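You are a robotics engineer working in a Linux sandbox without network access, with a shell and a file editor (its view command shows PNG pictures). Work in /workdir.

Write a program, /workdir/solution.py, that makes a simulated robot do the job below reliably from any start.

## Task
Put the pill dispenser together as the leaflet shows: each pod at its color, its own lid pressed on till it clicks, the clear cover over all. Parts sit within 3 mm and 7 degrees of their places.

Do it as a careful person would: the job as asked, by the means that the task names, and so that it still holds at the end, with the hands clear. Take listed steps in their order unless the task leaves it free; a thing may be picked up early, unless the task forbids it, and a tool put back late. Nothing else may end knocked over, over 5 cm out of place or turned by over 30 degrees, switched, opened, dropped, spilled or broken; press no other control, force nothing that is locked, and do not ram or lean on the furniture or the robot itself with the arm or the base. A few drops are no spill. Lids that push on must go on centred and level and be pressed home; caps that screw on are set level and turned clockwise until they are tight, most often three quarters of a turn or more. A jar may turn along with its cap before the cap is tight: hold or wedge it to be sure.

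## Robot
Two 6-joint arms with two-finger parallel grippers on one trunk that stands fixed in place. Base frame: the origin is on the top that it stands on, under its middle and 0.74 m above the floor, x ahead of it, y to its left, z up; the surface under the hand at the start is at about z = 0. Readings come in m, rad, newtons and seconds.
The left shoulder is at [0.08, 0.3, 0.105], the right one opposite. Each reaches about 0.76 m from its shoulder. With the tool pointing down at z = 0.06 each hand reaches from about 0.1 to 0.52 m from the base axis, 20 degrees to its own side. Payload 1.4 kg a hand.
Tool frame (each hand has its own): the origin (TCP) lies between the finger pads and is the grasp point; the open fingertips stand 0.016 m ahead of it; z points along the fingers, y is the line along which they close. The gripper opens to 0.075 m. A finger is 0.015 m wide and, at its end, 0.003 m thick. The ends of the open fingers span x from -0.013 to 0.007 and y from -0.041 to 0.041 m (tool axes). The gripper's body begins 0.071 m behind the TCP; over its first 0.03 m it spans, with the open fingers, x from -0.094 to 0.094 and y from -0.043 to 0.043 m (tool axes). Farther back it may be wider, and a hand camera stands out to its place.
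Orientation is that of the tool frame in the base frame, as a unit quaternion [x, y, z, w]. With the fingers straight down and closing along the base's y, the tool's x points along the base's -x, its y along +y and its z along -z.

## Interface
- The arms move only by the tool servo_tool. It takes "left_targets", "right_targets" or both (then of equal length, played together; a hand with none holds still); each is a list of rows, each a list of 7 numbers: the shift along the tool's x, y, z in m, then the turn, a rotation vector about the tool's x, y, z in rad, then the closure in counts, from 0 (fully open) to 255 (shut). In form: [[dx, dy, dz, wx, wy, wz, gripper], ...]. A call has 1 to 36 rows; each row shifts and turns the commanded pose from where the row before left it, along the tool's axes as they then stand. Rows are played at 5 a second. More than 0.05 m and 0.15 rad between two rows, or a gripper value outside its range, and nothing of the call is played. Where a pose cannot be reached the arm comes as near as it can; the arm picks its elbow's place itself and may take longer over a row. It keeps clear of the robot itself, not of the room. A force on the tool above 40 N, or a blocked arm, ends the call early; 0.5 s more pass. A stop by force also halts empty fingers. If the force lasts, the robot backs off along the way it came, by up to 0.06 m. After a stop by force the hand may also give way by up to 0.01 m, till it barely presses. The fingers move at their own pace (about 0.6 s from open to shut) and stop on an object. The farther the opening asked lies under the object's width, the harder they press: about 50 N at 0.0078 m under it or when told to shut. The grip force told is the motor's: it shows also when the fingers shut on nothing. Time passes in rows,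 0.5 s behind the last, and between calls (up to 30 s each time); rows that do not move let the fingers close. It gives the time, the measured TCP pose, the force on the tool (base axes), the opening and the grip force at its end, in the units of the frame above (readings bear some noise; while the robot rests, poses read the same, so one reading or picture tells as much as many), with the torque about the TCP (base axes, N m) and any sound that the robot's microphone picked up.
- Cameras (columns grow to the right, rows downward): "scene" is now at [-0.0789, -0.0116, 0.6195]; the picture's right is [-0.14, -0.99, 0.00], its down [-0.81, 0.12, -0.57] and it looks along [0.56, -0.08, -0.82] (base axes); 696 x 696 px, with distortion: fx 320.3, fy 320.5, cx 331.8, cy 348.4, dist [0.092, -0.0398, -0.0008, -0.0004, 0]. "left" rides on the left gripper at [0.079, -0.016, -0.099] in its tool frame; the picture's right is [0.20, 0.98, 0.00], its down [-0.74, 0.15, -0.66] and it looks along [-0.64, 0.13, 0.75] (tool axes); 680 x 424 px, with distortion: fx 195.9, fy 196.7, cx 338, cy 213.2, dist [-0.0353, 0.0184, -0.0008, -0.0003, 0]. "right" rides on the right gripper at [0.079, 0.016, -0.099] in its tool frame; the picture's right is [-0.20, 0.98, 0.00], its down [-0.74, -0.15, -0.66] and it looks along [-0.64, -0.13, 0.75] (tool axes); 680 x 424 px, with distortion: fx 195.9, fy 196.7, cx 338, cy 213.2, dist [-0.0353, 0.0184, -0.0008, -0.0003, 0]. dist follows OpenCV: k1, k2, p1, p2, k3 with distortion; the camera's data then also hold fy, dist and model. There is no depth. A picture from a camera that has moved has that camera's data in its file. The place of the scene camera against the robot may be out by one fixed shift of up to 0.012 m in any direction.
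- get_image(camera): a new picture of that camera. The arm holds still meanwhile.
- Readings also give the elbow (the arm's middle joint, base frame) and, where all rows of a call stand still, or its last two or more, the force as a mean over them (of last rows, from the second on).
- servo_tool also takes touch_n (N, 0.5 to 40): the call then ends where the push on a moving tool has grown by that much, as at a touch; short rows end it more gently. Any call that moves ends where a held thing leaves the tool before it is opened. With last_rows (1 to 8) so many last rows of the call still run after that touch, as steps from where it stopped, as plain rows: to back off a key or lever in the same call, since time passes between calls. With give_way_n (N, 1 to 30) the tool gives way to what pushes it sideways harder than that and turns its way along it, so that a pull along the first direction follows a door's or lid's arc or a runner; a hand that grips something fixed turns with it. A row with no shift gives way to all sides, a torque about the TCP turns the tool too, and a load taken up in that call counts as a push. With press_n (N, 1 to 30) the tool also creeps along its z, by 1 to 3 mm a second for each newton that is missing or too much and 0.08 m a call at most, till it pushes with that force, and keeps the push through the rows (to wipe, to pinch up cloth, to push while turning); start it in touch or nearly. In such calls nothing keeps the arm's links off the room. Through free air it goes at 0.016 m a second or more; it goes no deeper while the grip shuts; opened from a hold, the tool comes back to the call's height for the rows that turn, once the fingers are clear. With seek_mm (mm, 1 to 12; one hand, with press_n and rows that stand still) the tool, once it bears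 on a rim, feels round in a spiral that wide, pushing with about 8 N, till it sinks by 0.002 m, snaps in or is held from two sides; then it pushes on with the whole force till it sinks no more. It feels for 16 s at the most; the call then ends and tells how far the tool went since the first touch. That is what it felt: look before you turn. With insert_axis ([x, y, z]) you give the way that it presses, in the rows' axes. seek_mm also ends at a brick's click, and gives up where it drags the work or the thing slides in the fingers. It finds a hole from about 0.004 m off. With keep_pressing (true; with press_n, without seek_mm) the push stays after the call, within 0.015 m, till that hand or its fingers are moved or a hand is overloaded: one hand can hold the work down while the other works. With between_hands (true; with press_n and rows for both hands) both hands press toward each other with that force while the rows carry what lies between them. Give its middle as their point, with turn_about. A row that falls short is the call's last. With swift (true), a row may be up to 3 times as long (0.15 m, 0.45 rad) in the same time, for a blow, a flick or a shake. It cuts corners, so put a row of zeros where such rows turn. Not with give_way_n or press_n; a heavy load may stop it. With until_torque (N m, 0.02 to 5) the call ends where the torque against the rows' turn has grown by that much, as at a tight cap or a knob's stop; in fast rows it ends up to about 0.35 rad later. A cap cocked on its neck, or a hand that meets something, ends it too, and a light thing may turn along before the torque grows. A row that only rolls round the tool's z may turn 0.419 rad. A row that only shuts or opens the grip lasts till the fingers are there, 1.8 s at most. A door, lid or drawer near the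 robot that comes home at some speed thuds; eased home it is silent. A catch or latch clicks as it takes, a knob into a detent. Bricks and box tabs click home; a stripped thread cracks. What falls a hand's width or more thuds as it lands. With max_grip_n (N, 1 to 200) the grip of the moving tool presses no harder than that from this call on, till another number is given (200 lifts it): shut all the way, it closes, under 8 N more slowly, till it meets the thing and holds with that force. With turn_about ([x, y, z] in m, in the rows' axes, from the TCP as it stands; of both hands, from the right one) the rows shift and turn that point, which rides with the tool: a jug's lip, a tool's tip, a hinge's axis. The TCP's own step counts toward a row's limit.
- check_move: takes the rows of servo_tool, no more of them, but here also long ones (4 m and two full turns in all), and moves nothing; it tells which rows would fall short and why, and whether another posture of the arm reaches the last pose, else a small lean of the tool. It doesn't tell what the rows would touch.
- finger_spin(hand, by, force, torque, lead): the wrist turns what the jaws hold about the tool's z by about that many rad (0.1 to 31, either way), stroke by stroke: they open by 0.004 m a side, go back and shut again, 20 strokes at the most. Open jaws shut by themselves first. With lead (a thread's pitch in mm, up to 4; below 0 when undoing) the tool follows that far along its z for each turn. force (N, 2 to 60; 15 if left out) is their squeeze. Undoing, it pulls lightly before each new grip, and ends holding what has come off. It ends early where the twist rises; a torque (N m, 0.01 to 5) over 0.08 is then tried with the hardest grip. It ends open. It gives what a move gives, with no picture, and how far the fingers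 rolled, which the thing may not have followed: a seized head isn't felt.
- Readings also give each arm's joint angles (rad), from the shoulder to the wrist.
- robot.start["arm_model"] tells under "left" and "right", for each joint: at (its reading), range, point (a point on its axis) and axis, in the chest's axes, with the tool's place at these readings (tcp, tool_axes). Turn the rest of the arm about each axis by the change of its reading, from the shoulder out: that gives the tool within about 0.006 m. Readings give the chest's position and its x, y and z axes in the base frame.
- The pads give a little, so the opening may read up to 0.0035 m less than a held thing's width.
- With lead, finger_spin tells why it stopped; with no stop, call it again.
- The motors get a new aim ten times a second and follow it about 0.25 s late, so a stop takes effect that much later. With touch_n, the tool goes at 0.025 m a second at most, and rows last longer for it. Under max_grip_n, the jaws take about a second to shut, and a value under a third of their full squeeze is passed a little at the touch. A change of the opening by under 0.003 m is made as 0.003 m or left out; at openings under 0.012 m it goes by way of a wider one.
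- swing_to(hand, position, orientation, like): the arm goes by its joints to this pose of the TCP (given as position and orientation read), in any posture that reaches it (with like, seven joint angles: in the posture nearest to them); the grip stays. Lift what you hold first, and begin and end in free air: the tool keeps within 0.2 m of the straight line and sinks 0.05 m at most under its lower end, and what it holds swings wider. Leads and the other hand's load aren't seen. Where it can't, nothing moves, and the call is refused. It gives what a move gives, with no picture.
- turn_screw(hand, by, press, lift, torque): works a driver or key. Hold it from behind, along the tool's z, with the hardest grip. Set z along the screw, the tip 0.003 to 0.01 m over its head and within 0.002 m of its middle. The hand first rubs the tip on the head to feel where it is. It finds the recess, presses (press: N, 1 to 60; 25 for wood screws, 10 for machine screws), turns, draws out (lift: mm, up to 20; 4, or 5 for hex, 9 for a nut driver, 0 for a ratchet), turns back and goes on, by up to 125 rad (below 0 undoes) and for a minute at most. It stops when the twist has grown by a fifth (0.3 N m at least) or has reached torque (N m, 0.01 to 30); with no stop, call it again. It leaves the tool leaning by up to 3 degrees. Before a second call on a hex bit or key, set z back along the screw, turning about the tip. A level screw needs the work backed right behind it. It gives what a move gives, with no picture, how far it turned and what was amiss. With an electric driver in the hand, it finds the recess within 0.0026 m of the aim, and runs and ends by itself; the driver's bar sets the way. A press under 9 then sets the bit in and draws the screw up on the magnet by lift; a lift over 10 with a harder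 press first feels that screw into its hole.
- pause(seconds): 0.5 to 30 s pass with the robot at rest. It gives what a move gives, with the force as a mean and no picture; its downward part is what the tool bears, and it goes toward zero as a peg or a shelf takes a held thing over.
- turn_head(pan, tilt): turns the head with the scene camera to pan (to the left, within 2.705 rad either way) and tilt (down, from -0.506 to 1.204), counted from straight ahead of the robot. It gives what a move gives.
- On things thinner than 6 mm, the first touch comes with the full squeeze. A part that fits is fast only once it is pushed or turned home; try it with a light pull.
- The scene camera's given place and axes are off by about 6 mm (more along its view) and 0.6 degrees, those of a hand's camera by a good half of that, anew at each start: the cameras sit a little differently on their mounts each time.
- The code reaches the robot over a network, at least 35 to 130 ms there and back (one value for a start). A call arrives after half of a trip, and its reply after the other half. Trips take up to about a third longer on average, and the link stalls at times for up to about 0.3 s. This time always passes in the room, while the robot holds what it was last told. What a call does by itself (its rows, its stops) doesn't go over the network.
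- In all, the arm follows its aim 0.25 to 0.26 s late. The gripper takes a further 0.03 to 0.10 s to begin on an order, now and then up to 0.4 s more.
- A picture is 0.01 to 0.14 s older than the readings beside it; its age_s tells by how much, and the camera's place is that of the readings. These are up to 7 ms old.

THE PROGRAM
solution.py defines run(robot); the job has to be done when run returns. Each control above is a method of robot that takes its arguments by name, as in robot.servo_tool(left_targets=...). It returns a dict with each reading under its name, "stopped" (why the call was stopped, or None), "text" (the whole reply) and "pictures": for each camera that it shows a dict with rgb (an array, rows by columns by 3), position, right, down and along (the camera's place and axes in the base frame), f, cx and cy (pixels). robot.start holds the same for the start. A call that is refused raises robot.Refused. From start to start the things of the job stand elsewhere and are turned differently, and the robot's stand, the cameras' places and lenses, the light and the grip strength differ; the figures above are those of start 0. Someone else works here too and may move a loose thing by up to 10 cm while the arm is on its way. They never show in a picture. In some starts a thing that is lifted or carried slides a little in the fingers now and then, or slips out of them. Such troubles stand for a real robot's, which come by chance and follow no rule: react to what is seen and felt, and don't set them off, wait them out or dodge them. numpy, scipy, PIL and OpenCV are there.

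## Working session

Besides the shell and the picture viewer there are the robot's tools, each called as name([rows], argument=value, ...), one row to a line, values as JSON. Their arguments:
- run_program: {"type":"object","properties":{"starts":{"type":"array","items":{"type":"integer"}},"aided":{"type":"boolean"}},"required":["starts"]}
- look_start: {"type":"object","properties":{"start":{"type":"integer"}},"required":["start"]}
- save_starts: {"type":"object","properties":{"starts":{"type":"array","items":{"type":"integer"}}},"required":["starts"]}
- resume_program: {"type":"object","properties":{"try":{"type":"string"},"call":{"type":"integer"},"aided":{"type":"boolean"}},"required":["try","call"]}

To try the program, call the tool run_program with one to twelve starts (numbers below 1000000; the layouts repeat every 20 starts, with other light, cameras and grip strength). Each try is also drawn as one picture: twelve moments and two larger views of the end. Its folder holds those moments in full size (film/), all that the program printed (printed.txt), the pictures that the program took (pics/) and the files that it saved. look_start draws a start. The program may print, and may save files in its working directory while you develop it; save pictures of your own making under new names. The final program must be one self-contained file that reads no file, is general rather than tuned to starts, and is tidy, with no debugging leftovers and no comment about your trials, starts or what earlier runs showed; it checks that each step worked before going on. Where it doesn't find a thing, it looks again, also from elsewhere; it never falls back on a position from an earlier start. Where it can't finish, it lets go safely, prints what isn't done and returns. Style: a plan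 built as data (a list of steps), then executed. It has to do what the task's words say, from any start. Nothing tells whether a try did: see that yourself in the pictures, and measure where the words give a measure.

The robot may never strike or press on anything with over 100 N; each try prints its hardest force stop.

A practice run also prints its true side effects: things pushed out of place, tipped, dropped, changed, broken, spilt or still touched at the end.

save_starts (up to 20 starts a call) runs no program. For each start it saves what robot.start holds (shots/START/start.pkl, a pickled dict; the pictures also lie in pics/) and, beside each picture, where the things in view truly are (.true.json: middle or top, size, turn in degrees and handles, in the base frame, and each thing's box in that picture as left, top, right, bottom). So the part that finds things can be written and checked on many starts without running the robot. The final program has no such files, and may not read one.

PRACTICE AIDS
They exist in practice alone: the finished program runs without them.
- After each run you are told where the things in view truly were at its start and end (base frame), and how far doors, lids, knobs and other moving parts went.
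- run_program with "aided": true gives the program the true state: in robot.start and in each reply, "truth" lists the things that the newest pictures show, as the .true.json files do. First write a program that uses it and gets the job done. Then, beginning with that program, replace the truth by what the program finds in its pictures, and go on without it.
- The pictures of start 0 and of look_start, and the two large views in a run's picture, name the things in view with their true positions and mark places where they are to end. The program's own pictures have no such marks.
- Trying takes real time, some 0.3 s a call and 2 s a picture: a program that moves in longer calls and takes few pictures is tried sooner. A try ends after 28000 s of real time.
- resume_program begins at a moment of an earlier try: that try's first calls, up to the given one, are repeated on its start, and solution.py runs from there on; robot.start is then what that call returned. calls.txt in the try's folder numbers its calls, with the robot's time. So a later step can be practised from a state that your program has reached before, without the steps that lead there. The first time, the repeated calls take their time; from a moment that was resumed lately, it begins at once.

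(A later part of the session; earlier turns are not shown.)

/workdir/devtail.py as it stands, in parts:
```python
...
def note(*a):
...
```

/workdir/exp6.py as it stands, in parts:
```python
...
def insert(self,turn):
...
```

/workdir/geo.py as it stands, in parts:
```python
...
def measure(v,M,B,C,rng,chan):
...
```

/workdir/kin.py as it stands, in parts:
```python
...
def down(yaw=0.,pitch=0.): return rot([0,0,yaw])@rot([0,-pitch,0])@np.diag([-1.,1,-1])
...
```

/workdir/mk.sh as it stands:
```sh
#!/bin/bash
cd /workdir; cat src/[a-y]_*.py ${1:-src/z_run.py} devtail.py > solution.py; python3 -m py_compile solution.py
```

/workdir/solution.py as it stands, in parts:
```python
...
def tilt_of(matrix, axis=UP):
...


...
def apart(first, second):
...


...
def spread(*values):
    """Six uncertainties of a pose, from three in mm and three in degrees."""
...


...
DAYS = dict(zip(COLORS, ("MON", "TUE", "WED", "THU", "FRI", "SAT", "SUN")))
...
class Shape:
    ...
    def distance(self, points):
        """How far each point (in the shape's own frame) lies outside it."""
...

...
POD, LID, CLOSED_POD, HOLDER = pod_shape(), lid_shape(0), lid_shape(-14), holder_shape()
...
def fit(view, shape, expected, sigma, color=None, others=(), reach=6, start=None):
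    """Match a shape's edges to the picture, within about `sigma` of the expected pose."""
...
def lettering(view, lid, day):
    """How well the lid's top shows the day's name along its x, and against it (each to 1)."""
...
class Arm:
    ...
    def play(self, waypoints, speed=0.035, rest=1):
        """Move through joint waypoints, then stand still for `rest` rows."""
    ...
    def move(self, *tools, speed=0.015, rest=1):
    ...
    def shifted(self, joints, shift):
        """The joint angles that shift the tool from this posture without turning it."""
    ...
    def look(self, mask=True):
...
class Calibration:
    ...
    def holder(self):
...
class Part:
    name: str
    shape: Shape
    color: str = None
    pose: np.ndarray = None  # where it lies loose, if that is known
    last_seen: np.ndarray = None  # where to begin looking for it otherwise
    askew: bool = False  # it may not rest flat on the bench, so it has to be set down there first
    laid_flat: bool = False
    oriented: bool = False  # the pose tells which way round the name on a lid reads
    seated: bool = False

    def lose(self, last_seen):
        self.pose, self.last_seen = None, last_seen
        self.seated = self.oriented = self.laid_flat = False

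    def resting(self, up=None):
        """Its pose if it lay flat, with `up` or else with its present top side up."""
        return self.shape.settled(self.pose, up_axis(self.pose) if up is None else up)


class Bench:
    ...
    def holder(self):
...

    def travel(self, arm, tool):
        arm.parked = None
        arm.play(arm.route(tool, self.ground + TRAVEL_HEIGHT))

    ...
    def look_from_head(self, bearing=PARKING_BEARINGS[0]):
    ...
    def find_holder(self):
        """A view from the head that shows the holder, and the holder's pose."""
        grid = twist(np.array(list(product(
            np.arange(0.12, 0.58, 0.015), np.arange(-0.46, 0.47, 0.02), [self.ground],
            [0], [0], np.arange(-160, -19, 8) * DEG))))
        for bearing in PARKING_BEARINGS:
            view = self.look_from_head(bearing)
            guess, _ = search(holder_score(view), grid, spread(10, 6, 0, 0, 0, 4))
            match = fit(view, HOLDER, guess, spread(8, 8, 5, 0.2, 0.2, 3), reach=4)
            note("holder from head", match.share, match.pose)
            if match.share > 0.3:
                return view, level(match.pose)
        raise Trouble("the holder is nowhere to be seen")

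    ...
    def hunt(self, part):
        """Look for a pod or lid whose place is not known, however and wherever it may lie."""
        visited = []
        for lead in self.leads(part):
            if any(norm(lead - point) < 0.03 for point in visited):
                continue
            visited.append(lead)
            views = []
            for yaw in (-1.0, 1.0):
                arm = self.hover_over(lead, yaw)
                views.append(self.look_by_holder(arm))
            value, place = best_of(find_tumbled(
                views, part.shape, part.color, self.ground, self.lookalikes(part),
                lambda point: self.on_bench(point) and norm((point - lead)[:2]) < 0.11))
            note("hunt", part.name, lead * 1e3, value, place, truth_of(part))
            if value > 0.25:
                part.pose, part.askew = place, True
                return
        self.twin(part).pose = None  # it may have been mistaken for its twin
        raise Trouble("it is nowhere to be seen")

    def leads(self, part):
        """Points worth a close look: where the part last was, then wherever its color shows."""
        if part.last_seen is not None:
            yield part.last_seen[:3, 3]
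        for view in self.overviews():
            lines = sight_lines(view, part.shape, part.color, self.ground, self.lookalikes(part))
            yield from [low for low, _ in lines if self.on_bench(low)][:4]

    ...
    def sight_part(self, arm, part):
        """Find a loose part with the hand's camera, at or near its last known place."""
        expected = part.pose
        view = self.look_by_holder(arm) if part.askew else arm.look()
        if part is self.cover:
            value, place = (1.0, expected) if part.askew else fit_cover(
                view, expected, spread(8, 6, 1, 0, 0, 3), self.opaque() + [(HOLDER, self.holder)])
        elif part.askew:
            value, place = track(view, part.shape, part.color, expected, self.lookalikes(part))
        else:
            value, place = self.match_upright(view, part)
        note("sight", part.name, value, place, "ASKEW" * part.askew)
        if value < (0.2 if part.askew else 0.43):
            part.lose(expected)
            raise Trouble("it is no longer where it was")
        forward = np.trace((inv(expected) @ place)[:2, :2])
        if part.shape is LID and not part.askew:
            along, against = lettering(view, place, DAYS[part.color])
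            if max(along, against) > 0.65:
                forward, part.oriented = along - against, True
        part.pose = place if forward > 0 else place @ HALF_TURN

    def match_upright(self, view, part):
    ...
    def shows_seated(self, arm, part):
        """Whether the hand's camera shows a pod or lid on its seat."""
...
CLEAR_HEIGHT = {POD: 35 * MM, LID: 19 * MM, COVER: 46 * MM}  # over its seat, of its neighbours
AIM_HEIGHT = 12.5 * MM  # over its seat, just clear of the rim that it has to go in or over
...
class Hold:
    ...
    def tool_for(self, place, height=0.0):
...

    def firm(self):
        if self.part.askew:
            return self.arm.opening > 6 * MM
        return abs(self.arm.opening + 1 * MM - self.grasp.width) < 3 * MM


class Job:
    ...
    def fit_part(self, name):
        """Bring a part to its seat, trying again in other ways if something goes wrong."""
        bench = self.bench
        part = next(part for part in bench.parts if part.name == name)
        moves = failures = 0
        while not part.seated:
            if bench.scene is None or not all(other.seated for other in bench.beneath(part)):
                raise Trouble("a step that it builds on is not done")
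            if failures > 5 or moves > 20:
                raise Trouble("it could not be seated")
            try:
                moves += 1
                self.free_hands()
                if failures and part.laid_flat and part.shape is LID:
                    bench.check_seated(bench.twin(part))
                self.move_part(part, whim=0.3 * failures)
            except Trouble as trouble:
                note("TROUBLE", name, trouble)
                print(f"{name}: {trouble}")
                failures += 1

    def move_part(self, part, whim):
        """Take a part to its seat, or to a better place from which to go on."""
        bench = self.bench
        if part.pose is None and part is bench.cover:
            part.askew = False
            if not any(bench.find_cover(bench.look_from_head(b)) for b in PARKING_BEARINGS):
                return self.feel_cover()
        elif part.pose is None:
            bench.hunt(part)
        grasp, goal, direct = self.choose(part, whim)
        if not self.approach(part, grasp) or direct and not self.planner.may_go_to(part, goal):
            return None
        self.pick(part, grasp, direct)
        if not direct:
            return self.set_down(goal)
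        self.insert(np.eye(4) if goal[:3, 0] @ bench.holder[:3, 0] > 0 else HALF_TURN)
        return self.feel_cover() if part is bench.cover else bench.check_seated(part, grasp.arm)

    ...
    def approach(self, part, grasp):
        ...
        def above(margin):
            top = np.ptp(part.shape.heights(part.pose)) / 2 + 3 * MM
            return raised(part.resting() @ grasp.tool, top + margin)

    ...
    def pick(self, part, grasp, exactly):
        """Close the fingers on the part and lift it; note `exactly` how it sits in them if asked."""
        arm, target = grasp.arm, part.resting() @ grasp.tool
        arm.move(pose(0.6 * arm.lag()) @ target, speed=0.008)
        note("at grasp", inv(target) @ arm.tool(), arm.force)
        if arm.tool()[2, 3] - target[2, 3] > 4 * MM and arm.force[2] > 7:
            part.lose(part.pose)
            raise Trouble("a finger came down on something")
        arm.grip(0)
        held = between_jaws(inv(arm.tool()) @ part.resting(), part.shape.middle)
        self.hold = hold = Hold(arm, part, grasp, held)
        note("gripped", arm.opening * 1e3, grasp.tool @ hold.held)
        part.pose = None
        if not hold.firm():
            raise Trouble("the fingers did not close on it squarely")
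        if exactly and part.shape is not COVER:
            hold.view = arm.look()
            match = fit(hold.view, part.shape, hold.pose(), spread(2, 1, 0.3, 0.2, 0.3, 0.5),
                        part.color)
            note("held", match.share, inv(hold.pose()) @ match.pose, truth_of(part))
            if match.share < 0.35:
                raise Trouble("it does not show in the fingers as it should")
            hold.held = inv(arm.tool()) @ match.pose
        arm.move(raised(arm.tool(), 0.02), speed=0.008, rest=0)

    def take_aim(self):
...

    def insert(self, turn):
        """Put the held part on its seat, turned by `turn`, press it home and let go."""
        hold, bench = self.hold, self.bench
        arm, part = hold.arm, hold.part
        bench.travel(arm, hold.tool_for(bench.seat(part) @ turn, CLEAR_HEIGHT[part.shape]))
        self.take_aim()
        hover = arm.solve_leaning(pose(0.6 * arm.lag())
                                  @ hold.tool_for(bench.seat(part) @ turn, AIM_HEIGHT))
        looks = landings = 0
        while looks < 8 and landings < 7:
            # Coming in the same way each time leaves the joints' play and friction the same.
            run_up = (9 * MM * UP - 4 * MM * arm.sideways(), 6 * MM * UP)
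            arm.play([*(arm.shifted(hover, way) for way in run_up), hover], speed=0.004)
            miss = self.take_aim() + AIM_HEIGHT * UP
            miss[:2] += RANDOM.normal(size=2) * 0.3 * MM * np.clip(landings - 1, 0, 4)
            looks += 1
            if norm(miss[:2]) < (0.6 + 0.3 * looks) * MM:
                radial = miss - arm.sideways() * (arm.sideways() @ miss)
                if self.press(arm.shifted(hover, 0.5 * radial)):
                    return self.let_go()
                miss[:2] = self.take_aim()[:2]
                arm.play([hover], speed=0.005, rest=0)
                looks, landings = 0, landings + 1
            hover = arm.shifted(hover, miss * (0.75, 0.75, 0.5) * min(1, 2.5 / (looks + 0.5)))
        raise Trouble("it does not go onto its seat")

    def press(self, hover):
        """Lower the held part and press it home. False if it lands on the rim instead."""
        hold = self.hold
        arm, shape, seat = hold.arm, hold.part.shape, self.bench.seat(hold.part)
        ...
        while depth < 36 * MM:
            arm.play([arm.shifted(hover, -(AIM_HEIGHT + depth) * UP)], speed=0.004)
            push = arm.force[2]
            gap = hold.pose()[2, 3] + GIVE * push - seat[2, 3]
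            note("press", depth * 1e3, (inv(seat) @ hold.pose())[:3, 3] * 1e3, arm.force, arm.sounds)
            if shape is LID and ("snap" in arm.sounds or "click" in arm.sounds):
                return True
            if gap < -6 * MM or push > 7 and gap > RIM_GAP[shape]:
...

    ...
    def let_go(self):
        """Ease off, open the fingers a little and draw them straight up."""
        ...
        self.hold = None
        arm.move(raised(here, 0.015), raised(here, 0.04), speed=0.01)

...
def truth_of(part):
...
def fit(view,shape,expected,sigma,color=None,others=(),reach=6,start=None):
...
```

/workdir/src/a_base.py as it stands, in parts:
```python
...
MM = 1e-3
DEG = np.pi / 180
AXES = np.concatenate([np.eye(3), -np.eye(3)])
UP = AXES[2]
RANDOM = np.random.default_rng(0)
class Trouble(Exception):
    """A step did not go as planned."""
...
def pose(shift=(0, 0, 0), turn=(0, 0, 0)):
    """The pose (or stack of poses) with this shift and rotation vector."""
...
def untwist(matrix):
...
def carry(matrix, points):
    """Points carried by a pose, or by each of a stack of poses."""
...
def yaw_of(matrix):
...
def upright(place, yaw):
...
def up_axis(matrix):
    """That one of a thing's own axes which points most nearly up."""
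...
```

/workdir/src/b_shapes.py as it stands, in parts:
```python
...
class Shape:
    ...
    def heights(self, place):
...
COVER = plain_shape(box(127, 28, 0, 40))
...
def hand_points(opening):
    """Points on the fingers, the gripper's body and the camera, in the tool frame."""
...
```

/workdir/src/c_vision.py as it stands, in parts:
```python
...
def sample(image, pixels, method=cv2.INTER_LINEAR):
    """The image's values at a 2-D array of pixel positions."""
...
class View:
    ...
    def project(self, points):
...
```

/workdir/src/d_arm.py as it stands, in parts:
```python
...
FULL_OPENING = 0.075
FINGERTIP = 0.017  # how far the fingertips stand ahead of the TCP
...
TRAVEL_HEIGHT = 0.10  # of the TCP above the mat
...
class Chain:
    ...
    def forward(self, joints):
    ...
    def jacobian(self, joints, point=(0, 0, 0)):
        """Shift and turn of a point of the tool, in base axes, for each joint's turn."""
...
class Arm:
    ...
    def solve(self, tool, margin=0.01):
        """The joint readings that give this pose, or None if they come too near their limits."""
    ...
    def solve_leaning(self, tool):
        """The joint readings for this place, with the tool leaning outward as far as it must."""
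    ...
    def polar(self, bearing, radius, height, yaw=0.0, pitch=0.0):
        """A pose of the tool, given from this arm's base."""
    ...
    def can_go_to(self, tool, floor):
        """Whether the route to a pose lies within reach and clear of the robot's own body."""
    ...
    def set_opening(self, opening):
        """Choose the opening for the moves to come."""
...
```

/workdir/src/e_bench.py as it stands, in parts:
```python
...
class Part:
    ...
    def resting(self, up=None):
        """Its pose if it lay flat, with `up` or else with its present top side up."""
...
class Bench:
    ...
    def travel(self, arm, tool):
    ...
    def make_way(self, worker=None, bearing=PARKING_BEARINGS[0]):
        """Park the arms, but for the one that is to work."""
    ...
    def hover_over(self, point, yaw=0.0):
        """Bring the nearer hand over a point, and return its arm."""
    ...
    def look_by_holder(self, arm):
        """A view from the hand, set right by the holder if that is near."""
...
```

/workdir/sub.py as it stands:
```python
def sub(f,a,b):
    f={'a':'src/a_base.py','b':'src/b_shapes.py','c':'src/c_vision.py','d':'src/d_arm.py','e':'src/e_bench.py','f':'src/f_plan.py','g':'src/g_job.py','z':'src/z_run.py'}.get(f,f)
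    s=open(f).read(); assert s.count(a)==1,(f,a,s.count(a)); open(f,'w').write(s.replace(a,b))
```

```bash
cd /workdir && cp -r src src_v2 && python3 - <<'E'
from sub import sub
# ---- arm
sub('d','''    def route(self, tool, floor):
        """Joint waypoints that go up to the height `floor`, across, and down to a pose."""
        def lifted(joints, share=1.0):
            place = self.tool(joints)
            rise = floor - place[2, 3]
            return self.solve_leaning(raised(place, share * rise)) if rise > 0 else joints
''','''    def over(self, tool, height):
        """The pose this much higher; close by the arm's base, also drawn back from that."""
        radial, back = (tool[:3, 3] - self.chain.base)[:2], tool[:3, 2] / tool[2, 2]
        cramped = norm(radial) < 0.16 and back[:2] @ radial > 0
        return pose(height * (back if cramped else UP)) @ tool

    def route(self, tool, floor):
        """Joint waypoints that go up to the height `floor`, across, and down to a pose."""
        def lifted(joints, share=1.0):
            place = self.tool(joints)
            rise = floor - place[2, 3]
            return self.solve_leaning(self.over(place, share * rise)) if rise > 0 else joints
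''')
sub('d','''    def can_go_to(self, tool, floor):
        """Whether the route to a pose lies within reach and clear of the robot's own body."""
        try:
            waypoints = [self.aim, *self.route(tool, floor)]
        except Trouble:
            return False
        way = np.concatenate([np.linspace(a, b, 4)[1:] for a, b in zip(waypoints, waypoints[1:])])
        poses = [self.chain.forward(joints) for joints in (self.aim, *way[-36:])]
        rows = [[*map(float, untwist(inv(a) @ b)), self.closure] for a, b in zip(poses, poses[1:])]
        reply = self.robot.check_move(**{f"{self.side}_targets": rows})
        if "every row is in reach" not in reply["text"]: note("CHECK", reply["text"][:130])
        return "every row is in reach" in reply["text"]
''','''    def can_go_to(self, tool, floor, leeway=0.0):
        """Whether the route to a pose, and `leeway` round that, is clear of the robot's body."""
        with suppress(Trouble):
            stops = [self.aim, *self.route(tool, floor)]
            way = np.concatenate([np.linspace(a, b, 4)[1:] for a, b in zip(stops, stops[1:])])
            poses = [self.chain.forward(joints) for joints in (self.aim, *way[-32:])]
            poses += list(pose(leeway * AXES[AXES @ UP == 0]) @ poses[-1])
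            text = self.send(self.robot.check_move, self.rows(poses))["text"]
            if "every row is in reach" not in text: note("CHECK", text[:130])
            return "every row is in reach" in text
        return False
''')
sub('d','''    def rows(self, waypoints, speed):
        """Servo rows that lead through joint waypoints, at most `speed` metres a row."""
        rows, joints, last = [], self.aim, self.chain.forward(self.aim)
        for goal in waypoints:
            motion = np.array([self.chain.jacobian(at) @ (goal - joints) for at in (joints, goal)])
            count = max(norm(motion[:, :3], axis=1).max() / speed,
                        norm(motion[:, 3:], axis=1).max() / 0.13, 1)
            for between in np.linspace(joints, goal, int(np.ceil(count)) + 1)[1:]:
                here = self.chain.forward(between)
                rows.append([*map(float, untwist(inv(last) @ here)), self.closure])
                last = here
            joints = goal
        return rows
''','''    def path(self, waypoints, speed):
        """Poses that lead through joint waypoints, at most `speed` metres from one to the next."""
        way = [self.aim]
        for goal in waypoints:
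            motion = np.array([self.chain.jacobian(at) @ (goal - way[-1]) for at in (way[-1], goal)])
            count = max(norm(motion[:, :3], axis=1).max() / speed,
                        norm(motion[:, 3:], axis=1).max() / 0.13, 1)
            way += list(np.linspace(way[-1], goal, int(np.ceil(count)) + 1)[1:])
        return [self.chain.forward(joints) for joints in way]

    def rows(self, poses):
        return [[*map(float, untwist(inv(a) @ b)), self.closure] for a, b in zip(poses, poses[1:])]

    def send(self, control, rows):
        try:
            return control(**{f"{self.side}_targets": rows})
        except self.robot.Refused as refusal:
            raise Trouble(f"the {self.side} arm refused: {refusal}") from refusal
''')
sub('d','''        rows = self.rows(waypoints + waypoints[-1:] * rest, speed)
        for first in range(0, len(rows), 36):
            reply = self.robot.servo_tool(**{f"{self.side}_targets": rows[first:first + 36]})
''','''        rows = self.rows(self.path(waypoints + waypoints[-1:] * rest, speed))
        for first in range(0, len(rows), 36):
            reply = self.send(self.robot.servo_tool, rows[first:first + 36])
''')
# ---- bench
sub('e','''        """Bring the nearer hand over a point, and return its arm."""
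        arm = min(self.arms, key=lambda each: norm(point - each.chain.base))
        x, y, _ = point - arm.chain.base
        self.make_way(arm)
        arm.trim = np.eye(4)
        arm.set_opening(FULL_OPENING)
        self.travel(arm, arm.polar(np.arctan2(y, x), np.clip(np.hypot(x, y), 0.19, 0.45),
                                   self.ground + TRAVEL_HEIGHT, yaw))
        return arm
''','''        """Bring the nearer hand over a point, or as near as it can come, and return its arm."""
        arm = min(self.arms, key=lambda each: norm(point - each.chain.base))
        self.make_way(arm)
        arm.trim, height = np.eye(4), self.ground + TRAVEL_HEIGHT
        arm.set_opening(FULL_OPENING)
        for ahead in (0, 0.04, 0.08, 0.12):
            x, y, _ = point + (ahead, 0, 0) - arm.chain.base
            tool = arm.polar(np.arctan2(y, x), np.clip(np.hypot(x, y), 0.19, 0.45), height, yaw)
            if arm.can_go_to(tool, height, leeway=0.015):
                self.travel(arm, tool)
                return arm
        raise Trouble(f"no hand can come over {point.round(2)}")
''')
sub('e','''            views = []
            for yaw in (-1.0, 1.0):
                arm = self.hover_over(lead, yaw)
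                views.append(self.look_by_holder(arm))
''','''            views = []
            for yaw in (-1.0, 1.0):
                with suppress(Trouble):
                    views.append(self.look_by_holder(self.hover_over(lead, yaw)))
''')
sub('e','''    def on_bench(self, point):''','''    def elbow_room(self, points):
        """How far each point lies from the arms' bases and from the post that bears the head."""
        posts = np.array([arm.chain.base[:2] for arm in self.arms] + [HEAD_POST])
        return norm(points[:, None, :2] - posts, axis=2).min(1)

    def on_bench(self, point):''')
sub('e','''PARKING_BEARINGS = (''','''HEAD_POST = (0.02, 0.0)
PARKING_BEARINGS = (''')
E
cat > src/f_plan.py <<'E'


# ---------------------------------------------------------------- choosing grasps and ways

PITCHES = (-0.7, -0.6, -0.45, -0.3, -0.15, 0, 0.08, 0.16, 0.24, 0.32, 0.4, 0.5, 0.6, 0.7)
TURNING_PITCH = -0.72  # the hand clears the bench both at this pitch and a quarter turn on
RELAY_COST = 1.0  # of setting a part down on the way, against the costs of awkward grasps


@dataclass(eq=False)
class Grasp:
    arm: Arm
    tool: np.ndarray  # the tool's pose in the part's frame
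    up: np.ndarray  # the part's axis that is to point up when it is let go
    width: float
    pitch: float
    seats: bool  # whether the part can be pressed home so, between its neighbours
    cost: float
    opening: float = FULL_OPENING


def grasp_pose(shape, ups, closing, pitch, offset):
    """The tool's pose in a part's frame, leaning by `pitch` about the line along which it closes.

    The fingertips reach to just below the part's middle, whichever of `ups` points up.
    """
    tool = pose(shape.middle)
    tool[:3, :3] = np.transpose([np.cross(ups[0], closing), closing, -ups[0]])
    tool = tool @ pose((offset, 0, 0), (0, -pitch, 0)) @ pose((1 * MM, 0, 5 * MM - FINGERTIP))
    for up in ups:
        lowest = ((carry(tool, finger_points(0)[:16]) - shape.middle) @ up).min()
        tool = pose(-(lowest + 3 * MM) * up) @ tool
    return tool


class Planner:
    """Chooses which arm takes a part how, and whether it is set down on the way to its seat."""

    def __init__(self, bench):
        self.bench = bench

    def strain(self, grasp, place):
        """A cost for how near its limits the arm comes with the part there; infinite past them."""
        arm, tool = grasp.arm, place @ grasp.tool
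        postures = [arm.solve(arm.over(tool, height)) for height in (0, 0.02)]
        if any(joints is None for joints in postures):
            return np.inf
        margin = abs(np.array(postures)[..., None] - arm.chain.limits).min((0, 2))
        stretch = max(0.0, 0.8 - postures[1][2])
        room = self.bench.elbow_room(carry(tool, HAND_POINTS)).min()
        return (0.5 * np.clip(1 - margin / (0.1, 0.1, 0.1, 0.06, 0.1, 0.2), 0, 1).sum()
                + stretch + 20 * max(0.0, 0.085 - room))

    def crowding(self, grasp, place, part, opening):
        """A cost for how near the hand comes to other things with the part there."""
        tool = place @ grasp.tool
        return sum(2.5 * max(0, 1 - self.bench.room(carry(tool, points), part).min() / margin) ** 2
                   for points, margin in ((finger_points(opening), 0.007), (HAND_POINTS, 0.02)))

    def all_grasps(self, shape, up):
        """The ways to take a part that lies with `up` on top; some turn it toward upright."""
        # The cover is taken toward one end, so that the hand's camera sees that end.
        offsets = (0.055, 0.07, 0.085) if shape is COVER else (0, -0.009)
        for arm, closing, pitch, offset in product(self.bench.arms, AXES[AXES @ up == 0],
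                                                   (*PITCHES, TURNING_PITCH), offsets):
            width, lopsided = np.ptp(shape.bounds @ closing), offset < 0
            turned = np.cross(closing, up) if pitch == TURNING_PITCH else up
            if width < FULL_OPENING and (pitch in PITCHES or turned[2] > up[2] and not lopsided):
                yield Grasp(arm, grasp_pose(shape, (up, turned), closing, pitch, offset), turned,
                            width, pitch, closing[1] != 0 and not lopsided,
                            abs(pitch) + 12 * abs(offset - offsets[0]) + 0.5 * lopsided)

    def grasps(self, part, place):
        """The ways to take the part where it rests at `place`, with their costs and openings."""
        for grasp in self.all_grasps(part.shape, up_axis(place)):
            grasp.cost += self.strain(grasp, place)
            if grasp.cost < np.inf:
                crowding, grasp.opening = min(
                    (self.crowding(grasp, place, part, grasp.width + spare) + cost,
                     grasp.width + spare) for spare, cost in ((0.019, 0), (0.013, 0.05), (0.009, 0.2)))
                grasp.cost += crowding
                yield grasp

    def seats(self, part):
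        """The poses in which the part may end: a lid's name is to read as the labels do."""
        seat = self.bench.seat(part)
        return [seat] if part.oriented else [seat, seat @ HALF_TURN]

    def may_go_to(self, part, seat):
        fits = part.shape is COVER or not part.askew
        return fits and any(each[:3, 0] @ seat[:3, 0] > 0 for each in self.seats(part))

    def seating_cost(self, grasp, seat):
        if not grasp.seats:
            return np.inf
        lean = abs(grasp.pitch)
        return self.strain(grasp, seat) + lean + 8 * max(0, lean - 0.32)

    def free_spots(self, part):
        """Places where a part can be set down, as (cost, point): plain, and clear of all else."""
        bench, scene = self.bench, self.bench.scene
        points = carry(bench.layout, list(product(np.arange(-0.36, 0.37, 0.03),
                                                  np.arange(-0.255, 0.15, 0.03), [0])))
        soft = cv2.GaussianBlur(np.log(scene.gray + 10), (0, 0), 1)
        rough = cv2.morphologyEx(soft, cv2.MORPH_GRADIENT, np.ones((3, 3))) + 1 - scene.clear
        rough *= cv2.erode(bench.bare, np.ones((7, 7)))
        disc = [(x, y, 0) for x, y in product(np.arange(-0.028, 0.03, 0.004), repeat=2)
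                if np.hypot(x, y) < 0.029]
        roughness = sample(rough, scene.project(points[:, None] + disc)).max(1)
        room = bench.room(points, part)
        costs = 4 * np.maximum(roughness - 0.08, 0) + 15 * np.maximum(0.06 - room, 0)
        usable = (room > 0.035) & (points[:, 0] > 0.12) & (bench.elbow_room(points) > 0.14)
        return list(zip(costs[usable], points[usable]))

    def stopover(self, part, start, grasps, whim=0.0):
        """The best pose to set down a part from `start`, for these grasps; None without room."""
        if part.shape is COVER:
            return facing_like(self.bench.cover_place, start)
        foot = np.r_[carry(start, part.shape.middle)[:2], part.shape.heights(start).min()]
        goal = self.bench.seat(part)[:3, 3]
        spots = [(cost + norm(point - foot) + norm(point - goal) + 0.3 * whim * RANDOM.random(), point)
                 for cost, point in self.free_spots(part)
                 if all(0.17 < norm(point - grasp.arm.chain.base) < 0.42 for grasp in grasps)]
        best, lowest = None, np.inf
        for (base, point), turn in product(sorted(spots, key=lambda spot: spot[0]),
                                           np.arange(-180, 180, 30) * DEG):
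            if base > lowest:
                break
            place = upright(point, turn) @ pose(-foot) @ start
            cost = base + 0.02 * abs(turn) + sum(self.strain(grasp, place) for grasp in grasps)
            if cost < lowest:
                cost += sum(self.crowding(grasp, place, part, 0.07) for grasp in grasps)
            if cost < lowest:
                best, lowest = place, cost
        return best

    def onward_grasp(self, part, grasp):
        """The grasp for the move that follows, once `grasp` has set the part down."""
        following = list(self.all_grasps(part.shape, grasp.up))
        if grasp.up[2] < 1:
            return next(g for g in following if g.arm is grasp.arm and g.pitch == TURNING_PITCH)
        return min(following, key=lambda g: min(self.seating_cost(g, s) for s in self.seats(part)))

    def moves(self, part, whim):
        """The ways to go on, the best first, as (grasp, seat or None for a stopover).

        `whim` shuffles them, so that what has failed is not simply tried again.
        """
        start, options = part.resting(), []
        for grasp in self.grasps(part, start):
            cost = grasp.cost + whim * RANDOM.random()
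            for seat in self.seats(part):
                if self.may_go_to(part, seat):
                    turn = abs(yaw_of(inv(start) @ seat)) * (1 if part.shape is COVER else 0.03)
                    options.append((cost + self.seating_cost(grasp, seat) + turn, grasp, seat))
            if part.shape is not COVER:
                options.append((cost + RELAY_COST * (2.5 - 1.5 * grasp.up[2]), grasp, None))
        return [(grasp, seat) for cost, grasp, seat in sorted(options, key=lambda each: each[0])
                if cost < np.inf]
E
python3 - <<'E'
import sys; sys.path.insert(0,'/workdir')
from sub import sub
sub('b','''def hand_points(opening):
    """Points on the fingers, the gripper's body and the camera, in the tool frame."""
    slices = ((17, -9, 3), (11, -13, 4), (5, -18, 5), (-10, -31, 8), (-30, -48, 16))
    fingers = [(x, side * (opening / MM / 2 + y), z) for z, back, thickness in slices
               for x in np.linspace(back, 7, 4) for y in (0, thickness) for side in (-1, 1)]
    body = list(product((-94, -67, -40, -13, 15), (-55, -28, 0, 28, 55), (-71, -100)))
    camera = list(product((66, 92), (-30, 0, 30), (-90,)))
    return np.array(fingers + body + camera) * MM
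''','''def finger_points(opening):
    """Points on the fingers, from their tips back, in the tool frame."""
    slices = ((17, -9, 3), (11, -13, 4), (5, -18, 5), (-10, -31, 8), (-30, -48, 16))
    return np.array([(x, side * (opening / MM / 2 + y), z) for z, back, thickness in slices
                     for x in np.linspace(back, 7, 4) for y in (0, thickness)
                     for side in (-1, 1)]) * MM
''')
sub('b','''in the holder's frame

''','''in the holder's frame

# Points on the gripper's body, on the camera and on the wrist, in the tool frame.
HAND_POINTS = np.array([*product((-94, -67, -40, -13, 15), (-55, -28, 0, 28, 55), (-71, -100)),
                        *product((66, 92), (-30, 0, 30), (-90,)),
                        *product((-35, 35), (-35, 35), (-150, -210))]) * MM

''')
sub('a','''def raised(matrix, height):''','''def facing_like(matrix, other):
    """This pose, or the same turned end for end, whichever faces more like the other."""
    return matrix if np.trace((inv(other) @ matrix)[:2, :2]) > 0 else matrix @ HALF_TURN


def raised(matrix, height):''')
sub('a','''UP = AXES[2]
''','''UP = AXES[2]
HALF_TURN = np.diag([-1.0, -1.0, 1.0, 1.0])
''')
sub('d','''HALF_TURN = pose(turn=(0, 0, np.pi))
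''','')
E
```

```text
(no output)
```

```bash
cd /workdir && python3 - <<'E'
from sub import sub
sub('f','''        rough *= cv2.erode(bench.bare, np.ones((7, 7)))
''','')
sub('f','''        tool = place @ grasp.tool
        return sum(2.5 * max(0, 1 - self.bench.room(carry(tool, points), part).min() / margin) ** 2
                   for points, margin in ((finger_points(opening), 0.007), (HAND_POINTS, 0.02)))
''','''        cost = 0.0
        for points, margin in ((finger_points(opening), 0.007), (HAND_POINTS, 0.02)):
            room = self.bench.room(carry(place @ grasp.tool, points), part)
            cost += 2.5 * max(0, 1 - room.min() / margin) ** 2 + 0.1 * (room == 0).sum()
        return cost
''')
sub('e','''    seated: bool = False
''','''    clicked: bool = False
    seated: bool = False
''')
sub('e','''        visited = []
        for lead''','''        self.scene, visited = self.look_from_head(), []
        for lead''')
sub('e','''                part.pose, part.askew = place, True
                return
''','''                part.pose, part.askew = place, True
                part.seated = self.is_home(part)
                return
''')
sub('e','''    def leads(self, part):''','''    def is_home(self, part):
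        """Whether a pod or lid that has just been found again is on its seat after all."""
        seat = self.seat(part)
        if apart(part.pose, seat) > 0.012 or tilt_of(part.pose) > 20 * DEG:
            return False
        if part.shape is LID:
            return part.clicked
        return self.shows_seated(self.hover_over(seat[:3, 3]), part)

    def leads(self, part):''')
sub('e','''        for bearing in PARKING_BEARINGS:
            yield self.look_from_head(bearing)
        for arm, bearing''','''        yield self.scene
        yield self.look_from_head(PARKING_BEARINGS[1])
        for arm, bearing''')
sub('e','''        forward = np.trace((inv(expected) @ place)[:2, :2])
        if part.shape is LID and not part.askew:
            along, against = lettering(view, place, DAYS[part.color])
            if max(along, against) > 0.65:
                forward, part.oriented = along - against, True
        part.pose = place if forward > 0 else place @ HALF_TURN
''','''        part.pose = facing_like(place, expected)
        if part.shape is LID and not part.askew:
            along, against = lettering(view, place, DAYS[part.color])
            if max(along, against) > 0.65:
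                part.pose, part.oriented = place if along > against else place @ HALF_TURN, True
''')
sub('g','''        if self.part.askew:
            return self.arm.opening > 6 * MM
        return abs(self.arm.opening + 1 * MM - self.grasp.width) < 3 * MM
''','''        """Whether the fingers stand as far apart as they should with this part between them."""
        return -(7 if self.part.askew else 4) * MM < self.arm.opening - self.grasp.width < 2 * MM
''')
sub('g','''            if failures > 5 or moves > 20:''','''            if failures > 5 or moves > 14:''')
sub('g','''whim=0.3 * failures)''','''whim=0.3 * (failures + moves // 5))''')
sub('g','''            bench.hunt(part)
        grasp,''','''            return bench.hunt(part)
        grasp,''')
sub('g','''        bench = self.bench
        for grasp, goal, direct in self.planner.moves(part, whim):
            bench.make_way(grasp.arm)
            tools = part.resting() @ grasp.tool, goal @ grasp.tool
            if all(grasp.arm.can_go_to(tool, bench.ground + TRAVEL_HEIGHT) for tool in tools):
                note('plan', part.name, grasp.arm.side, grasp.pitch, grasp.width, grasp.opening, grasp.cost, 'direct' if direct else goal)
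                return grasp, goal, direct
''','''        bench, planner = self.bench, self.planner
        for leeway, (grasp, seat) in product((6 * MM, 0), planner.moves(part, whim)):
            bench.make_way(grasp.arm)
            if not bench.allows(grasp, part.resting(), leeway):
                continue
            goal = seat if seat is not None else planner.stopover(
                part, part.resting(grasp.up), (grasp, planner.onward_grasp(part, grasp)), whim)
            if goal is not None and bench.allows(grasp, goal, leeway):
                note('plan', part.name, grasp.arm.side, grasp.pitch, grasp.width, grasp.opening, grasp.cost, 'direct' if goal is seat else goal)
                return grasp, goal, goal is seat
''')
sub('e','''    def travel(self, arm, tool):''','''    def allows(self, grasp, place, leeway):
        """Whether the robot can bring its hand to take or leave a part there."""
        return grasp.arm.can_go_to(place @ grasp.tool, self.ground + TRAVEL_HEIGHT, leeway)

    def travel(self, arm, tool):''')
sub('g','''            return raised(part.resting() @ grasp.tool, top + margin)''','''            return arm.over(part.resting() @ grasp.tool, top + margin)''')
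sub('g','''        arm, target = grasp.arm, part.resting() @ grasp.tool
''','''        arm, target = grasp.arm, part.resting() @ grasp.tool
        # A part that lies in or on the holder is taken high enough to leave that behind.
        tips = carry(inv(self.bench.holder) @ target, finger_points(grasp.width))
        target = raised(target, next((rise for rise in np.arange(12) * MM
                                      if HOLDER.distance(tips + rise * UP).min() > 3 * MM), 0))
''')
sub('g','''        if not hold.firm():
            raise Trouble("the fingers did not close on it squarely")
        if exactly and part.shape is not COVER:
            hold.view = arm.look()
            match = fit(hold.view, part.shape, hold.pose(), spread(2, 1, 0.3, 0.2, 0.3, 0.5),
                        part.color)
            note("held", match.share, inv(hold.pose()) @ match.pose, truth_of(part))
            if match.share < 0.35:
                raise Trouble("it does not show in the fingers as it should")
            hold.held = inv(arm.tool()) @ match.pose
        arm.move(raised(arm.tool(), 0.02), speed=0.008, rest=0)
''','''        if not hold.firm() or exactly and part.shape is not COVER and not hold.measure():
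            self.let_go()
            raise Trouble("the fingers did not close on it squarely")
        arm.move(arm.over(arm.tool(), 0.02), speed=0.008, rest=0)
''')
sub('g','''    def firm(self):''','''    def measure(self):
        """See just how the part sits in the fingers. False if it does not show there."""
        self.view = self.arm.look()
        match = fit(self.view, self.part.shape, self.pose(), spread(2, 1, 0.3, 0.2, 0.3, 0.5),
                    self.part.color)
        note("held", match.share, inv(self.pose()) @ match.pose, truth_of(self.part))
        self.held = inv(self.arm.tool()) @ match.pose
        return match.share > 0.35

    def firm(self):''')
sub('g','''        arm.move(raised(here, 0.015), raised(here, 0.04), speed=0.01)''','''        arm.move(arm.over(here, 0.015), arm.over(here, 0.04), speed=0.01)''')
sub('g','''            arm.play([arm.shifted(hover, -(AIM_HEIGHT + depth) * UP)], speed=0.004)
            push = arm.force[2]
''','''            try:
                arm.play([arm.shifted(hover, -(AIM_HEIGHT + depth) * UP)], speed=0.004)
            except Trouble:
                return hold.clicked()
            push = arm.force[2]
''')
sub('g','''            if shape is LID and ("snap" in arm.sounds or "click" in arm.sounds):
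''','''            if hold.clicked():
''')
sub('g','''    def firm(self):''','''    def clicked(self):
        heard = "snap" in self.arm.sounds or "click" in self.arm.sounds
        self.part.clicked = heard and self.part.shape is LID
        return self.part.clicked

    def firm(self):''')
sub('g','''        self.insert(np.eye(4) if goal[:3, 0] @ bench.holder[:3, 0] > 0 else HALF_TURN)''','''        self.insert(goal)''')
sub('g','''    def insert(self, turn):
        """Put the held part on its seat, turned by `turn`, press it home and let go."""''','''    def insert(self, goal):
        """Put the held part on its seat, facing as at `goal`, press it home and let go."""''')
sub('g','''        bench.travel(arm, hold.tool_for(bench.seat(part) @ turn, CLEAR_HEIGHT[part.shape]))''','''        bench.travel(arm, hold.tool_for(goal, CLEAR_HEIGHT[part.shape]))''')
sub('g','''hold.tool_for(bench.seat(part) @ turn, AIM_HEIGHT))''','''hold.tool_for(facing_like(bench.seat(part), goal), AIM_HEIGHT))''')
E
./mk.sh; grep -n "hand_points\|lengthwise" solution.py; python3 -m pyflakes solution.py 2>&1 | head
```

```text
python3.13: No module named pyflakes
```

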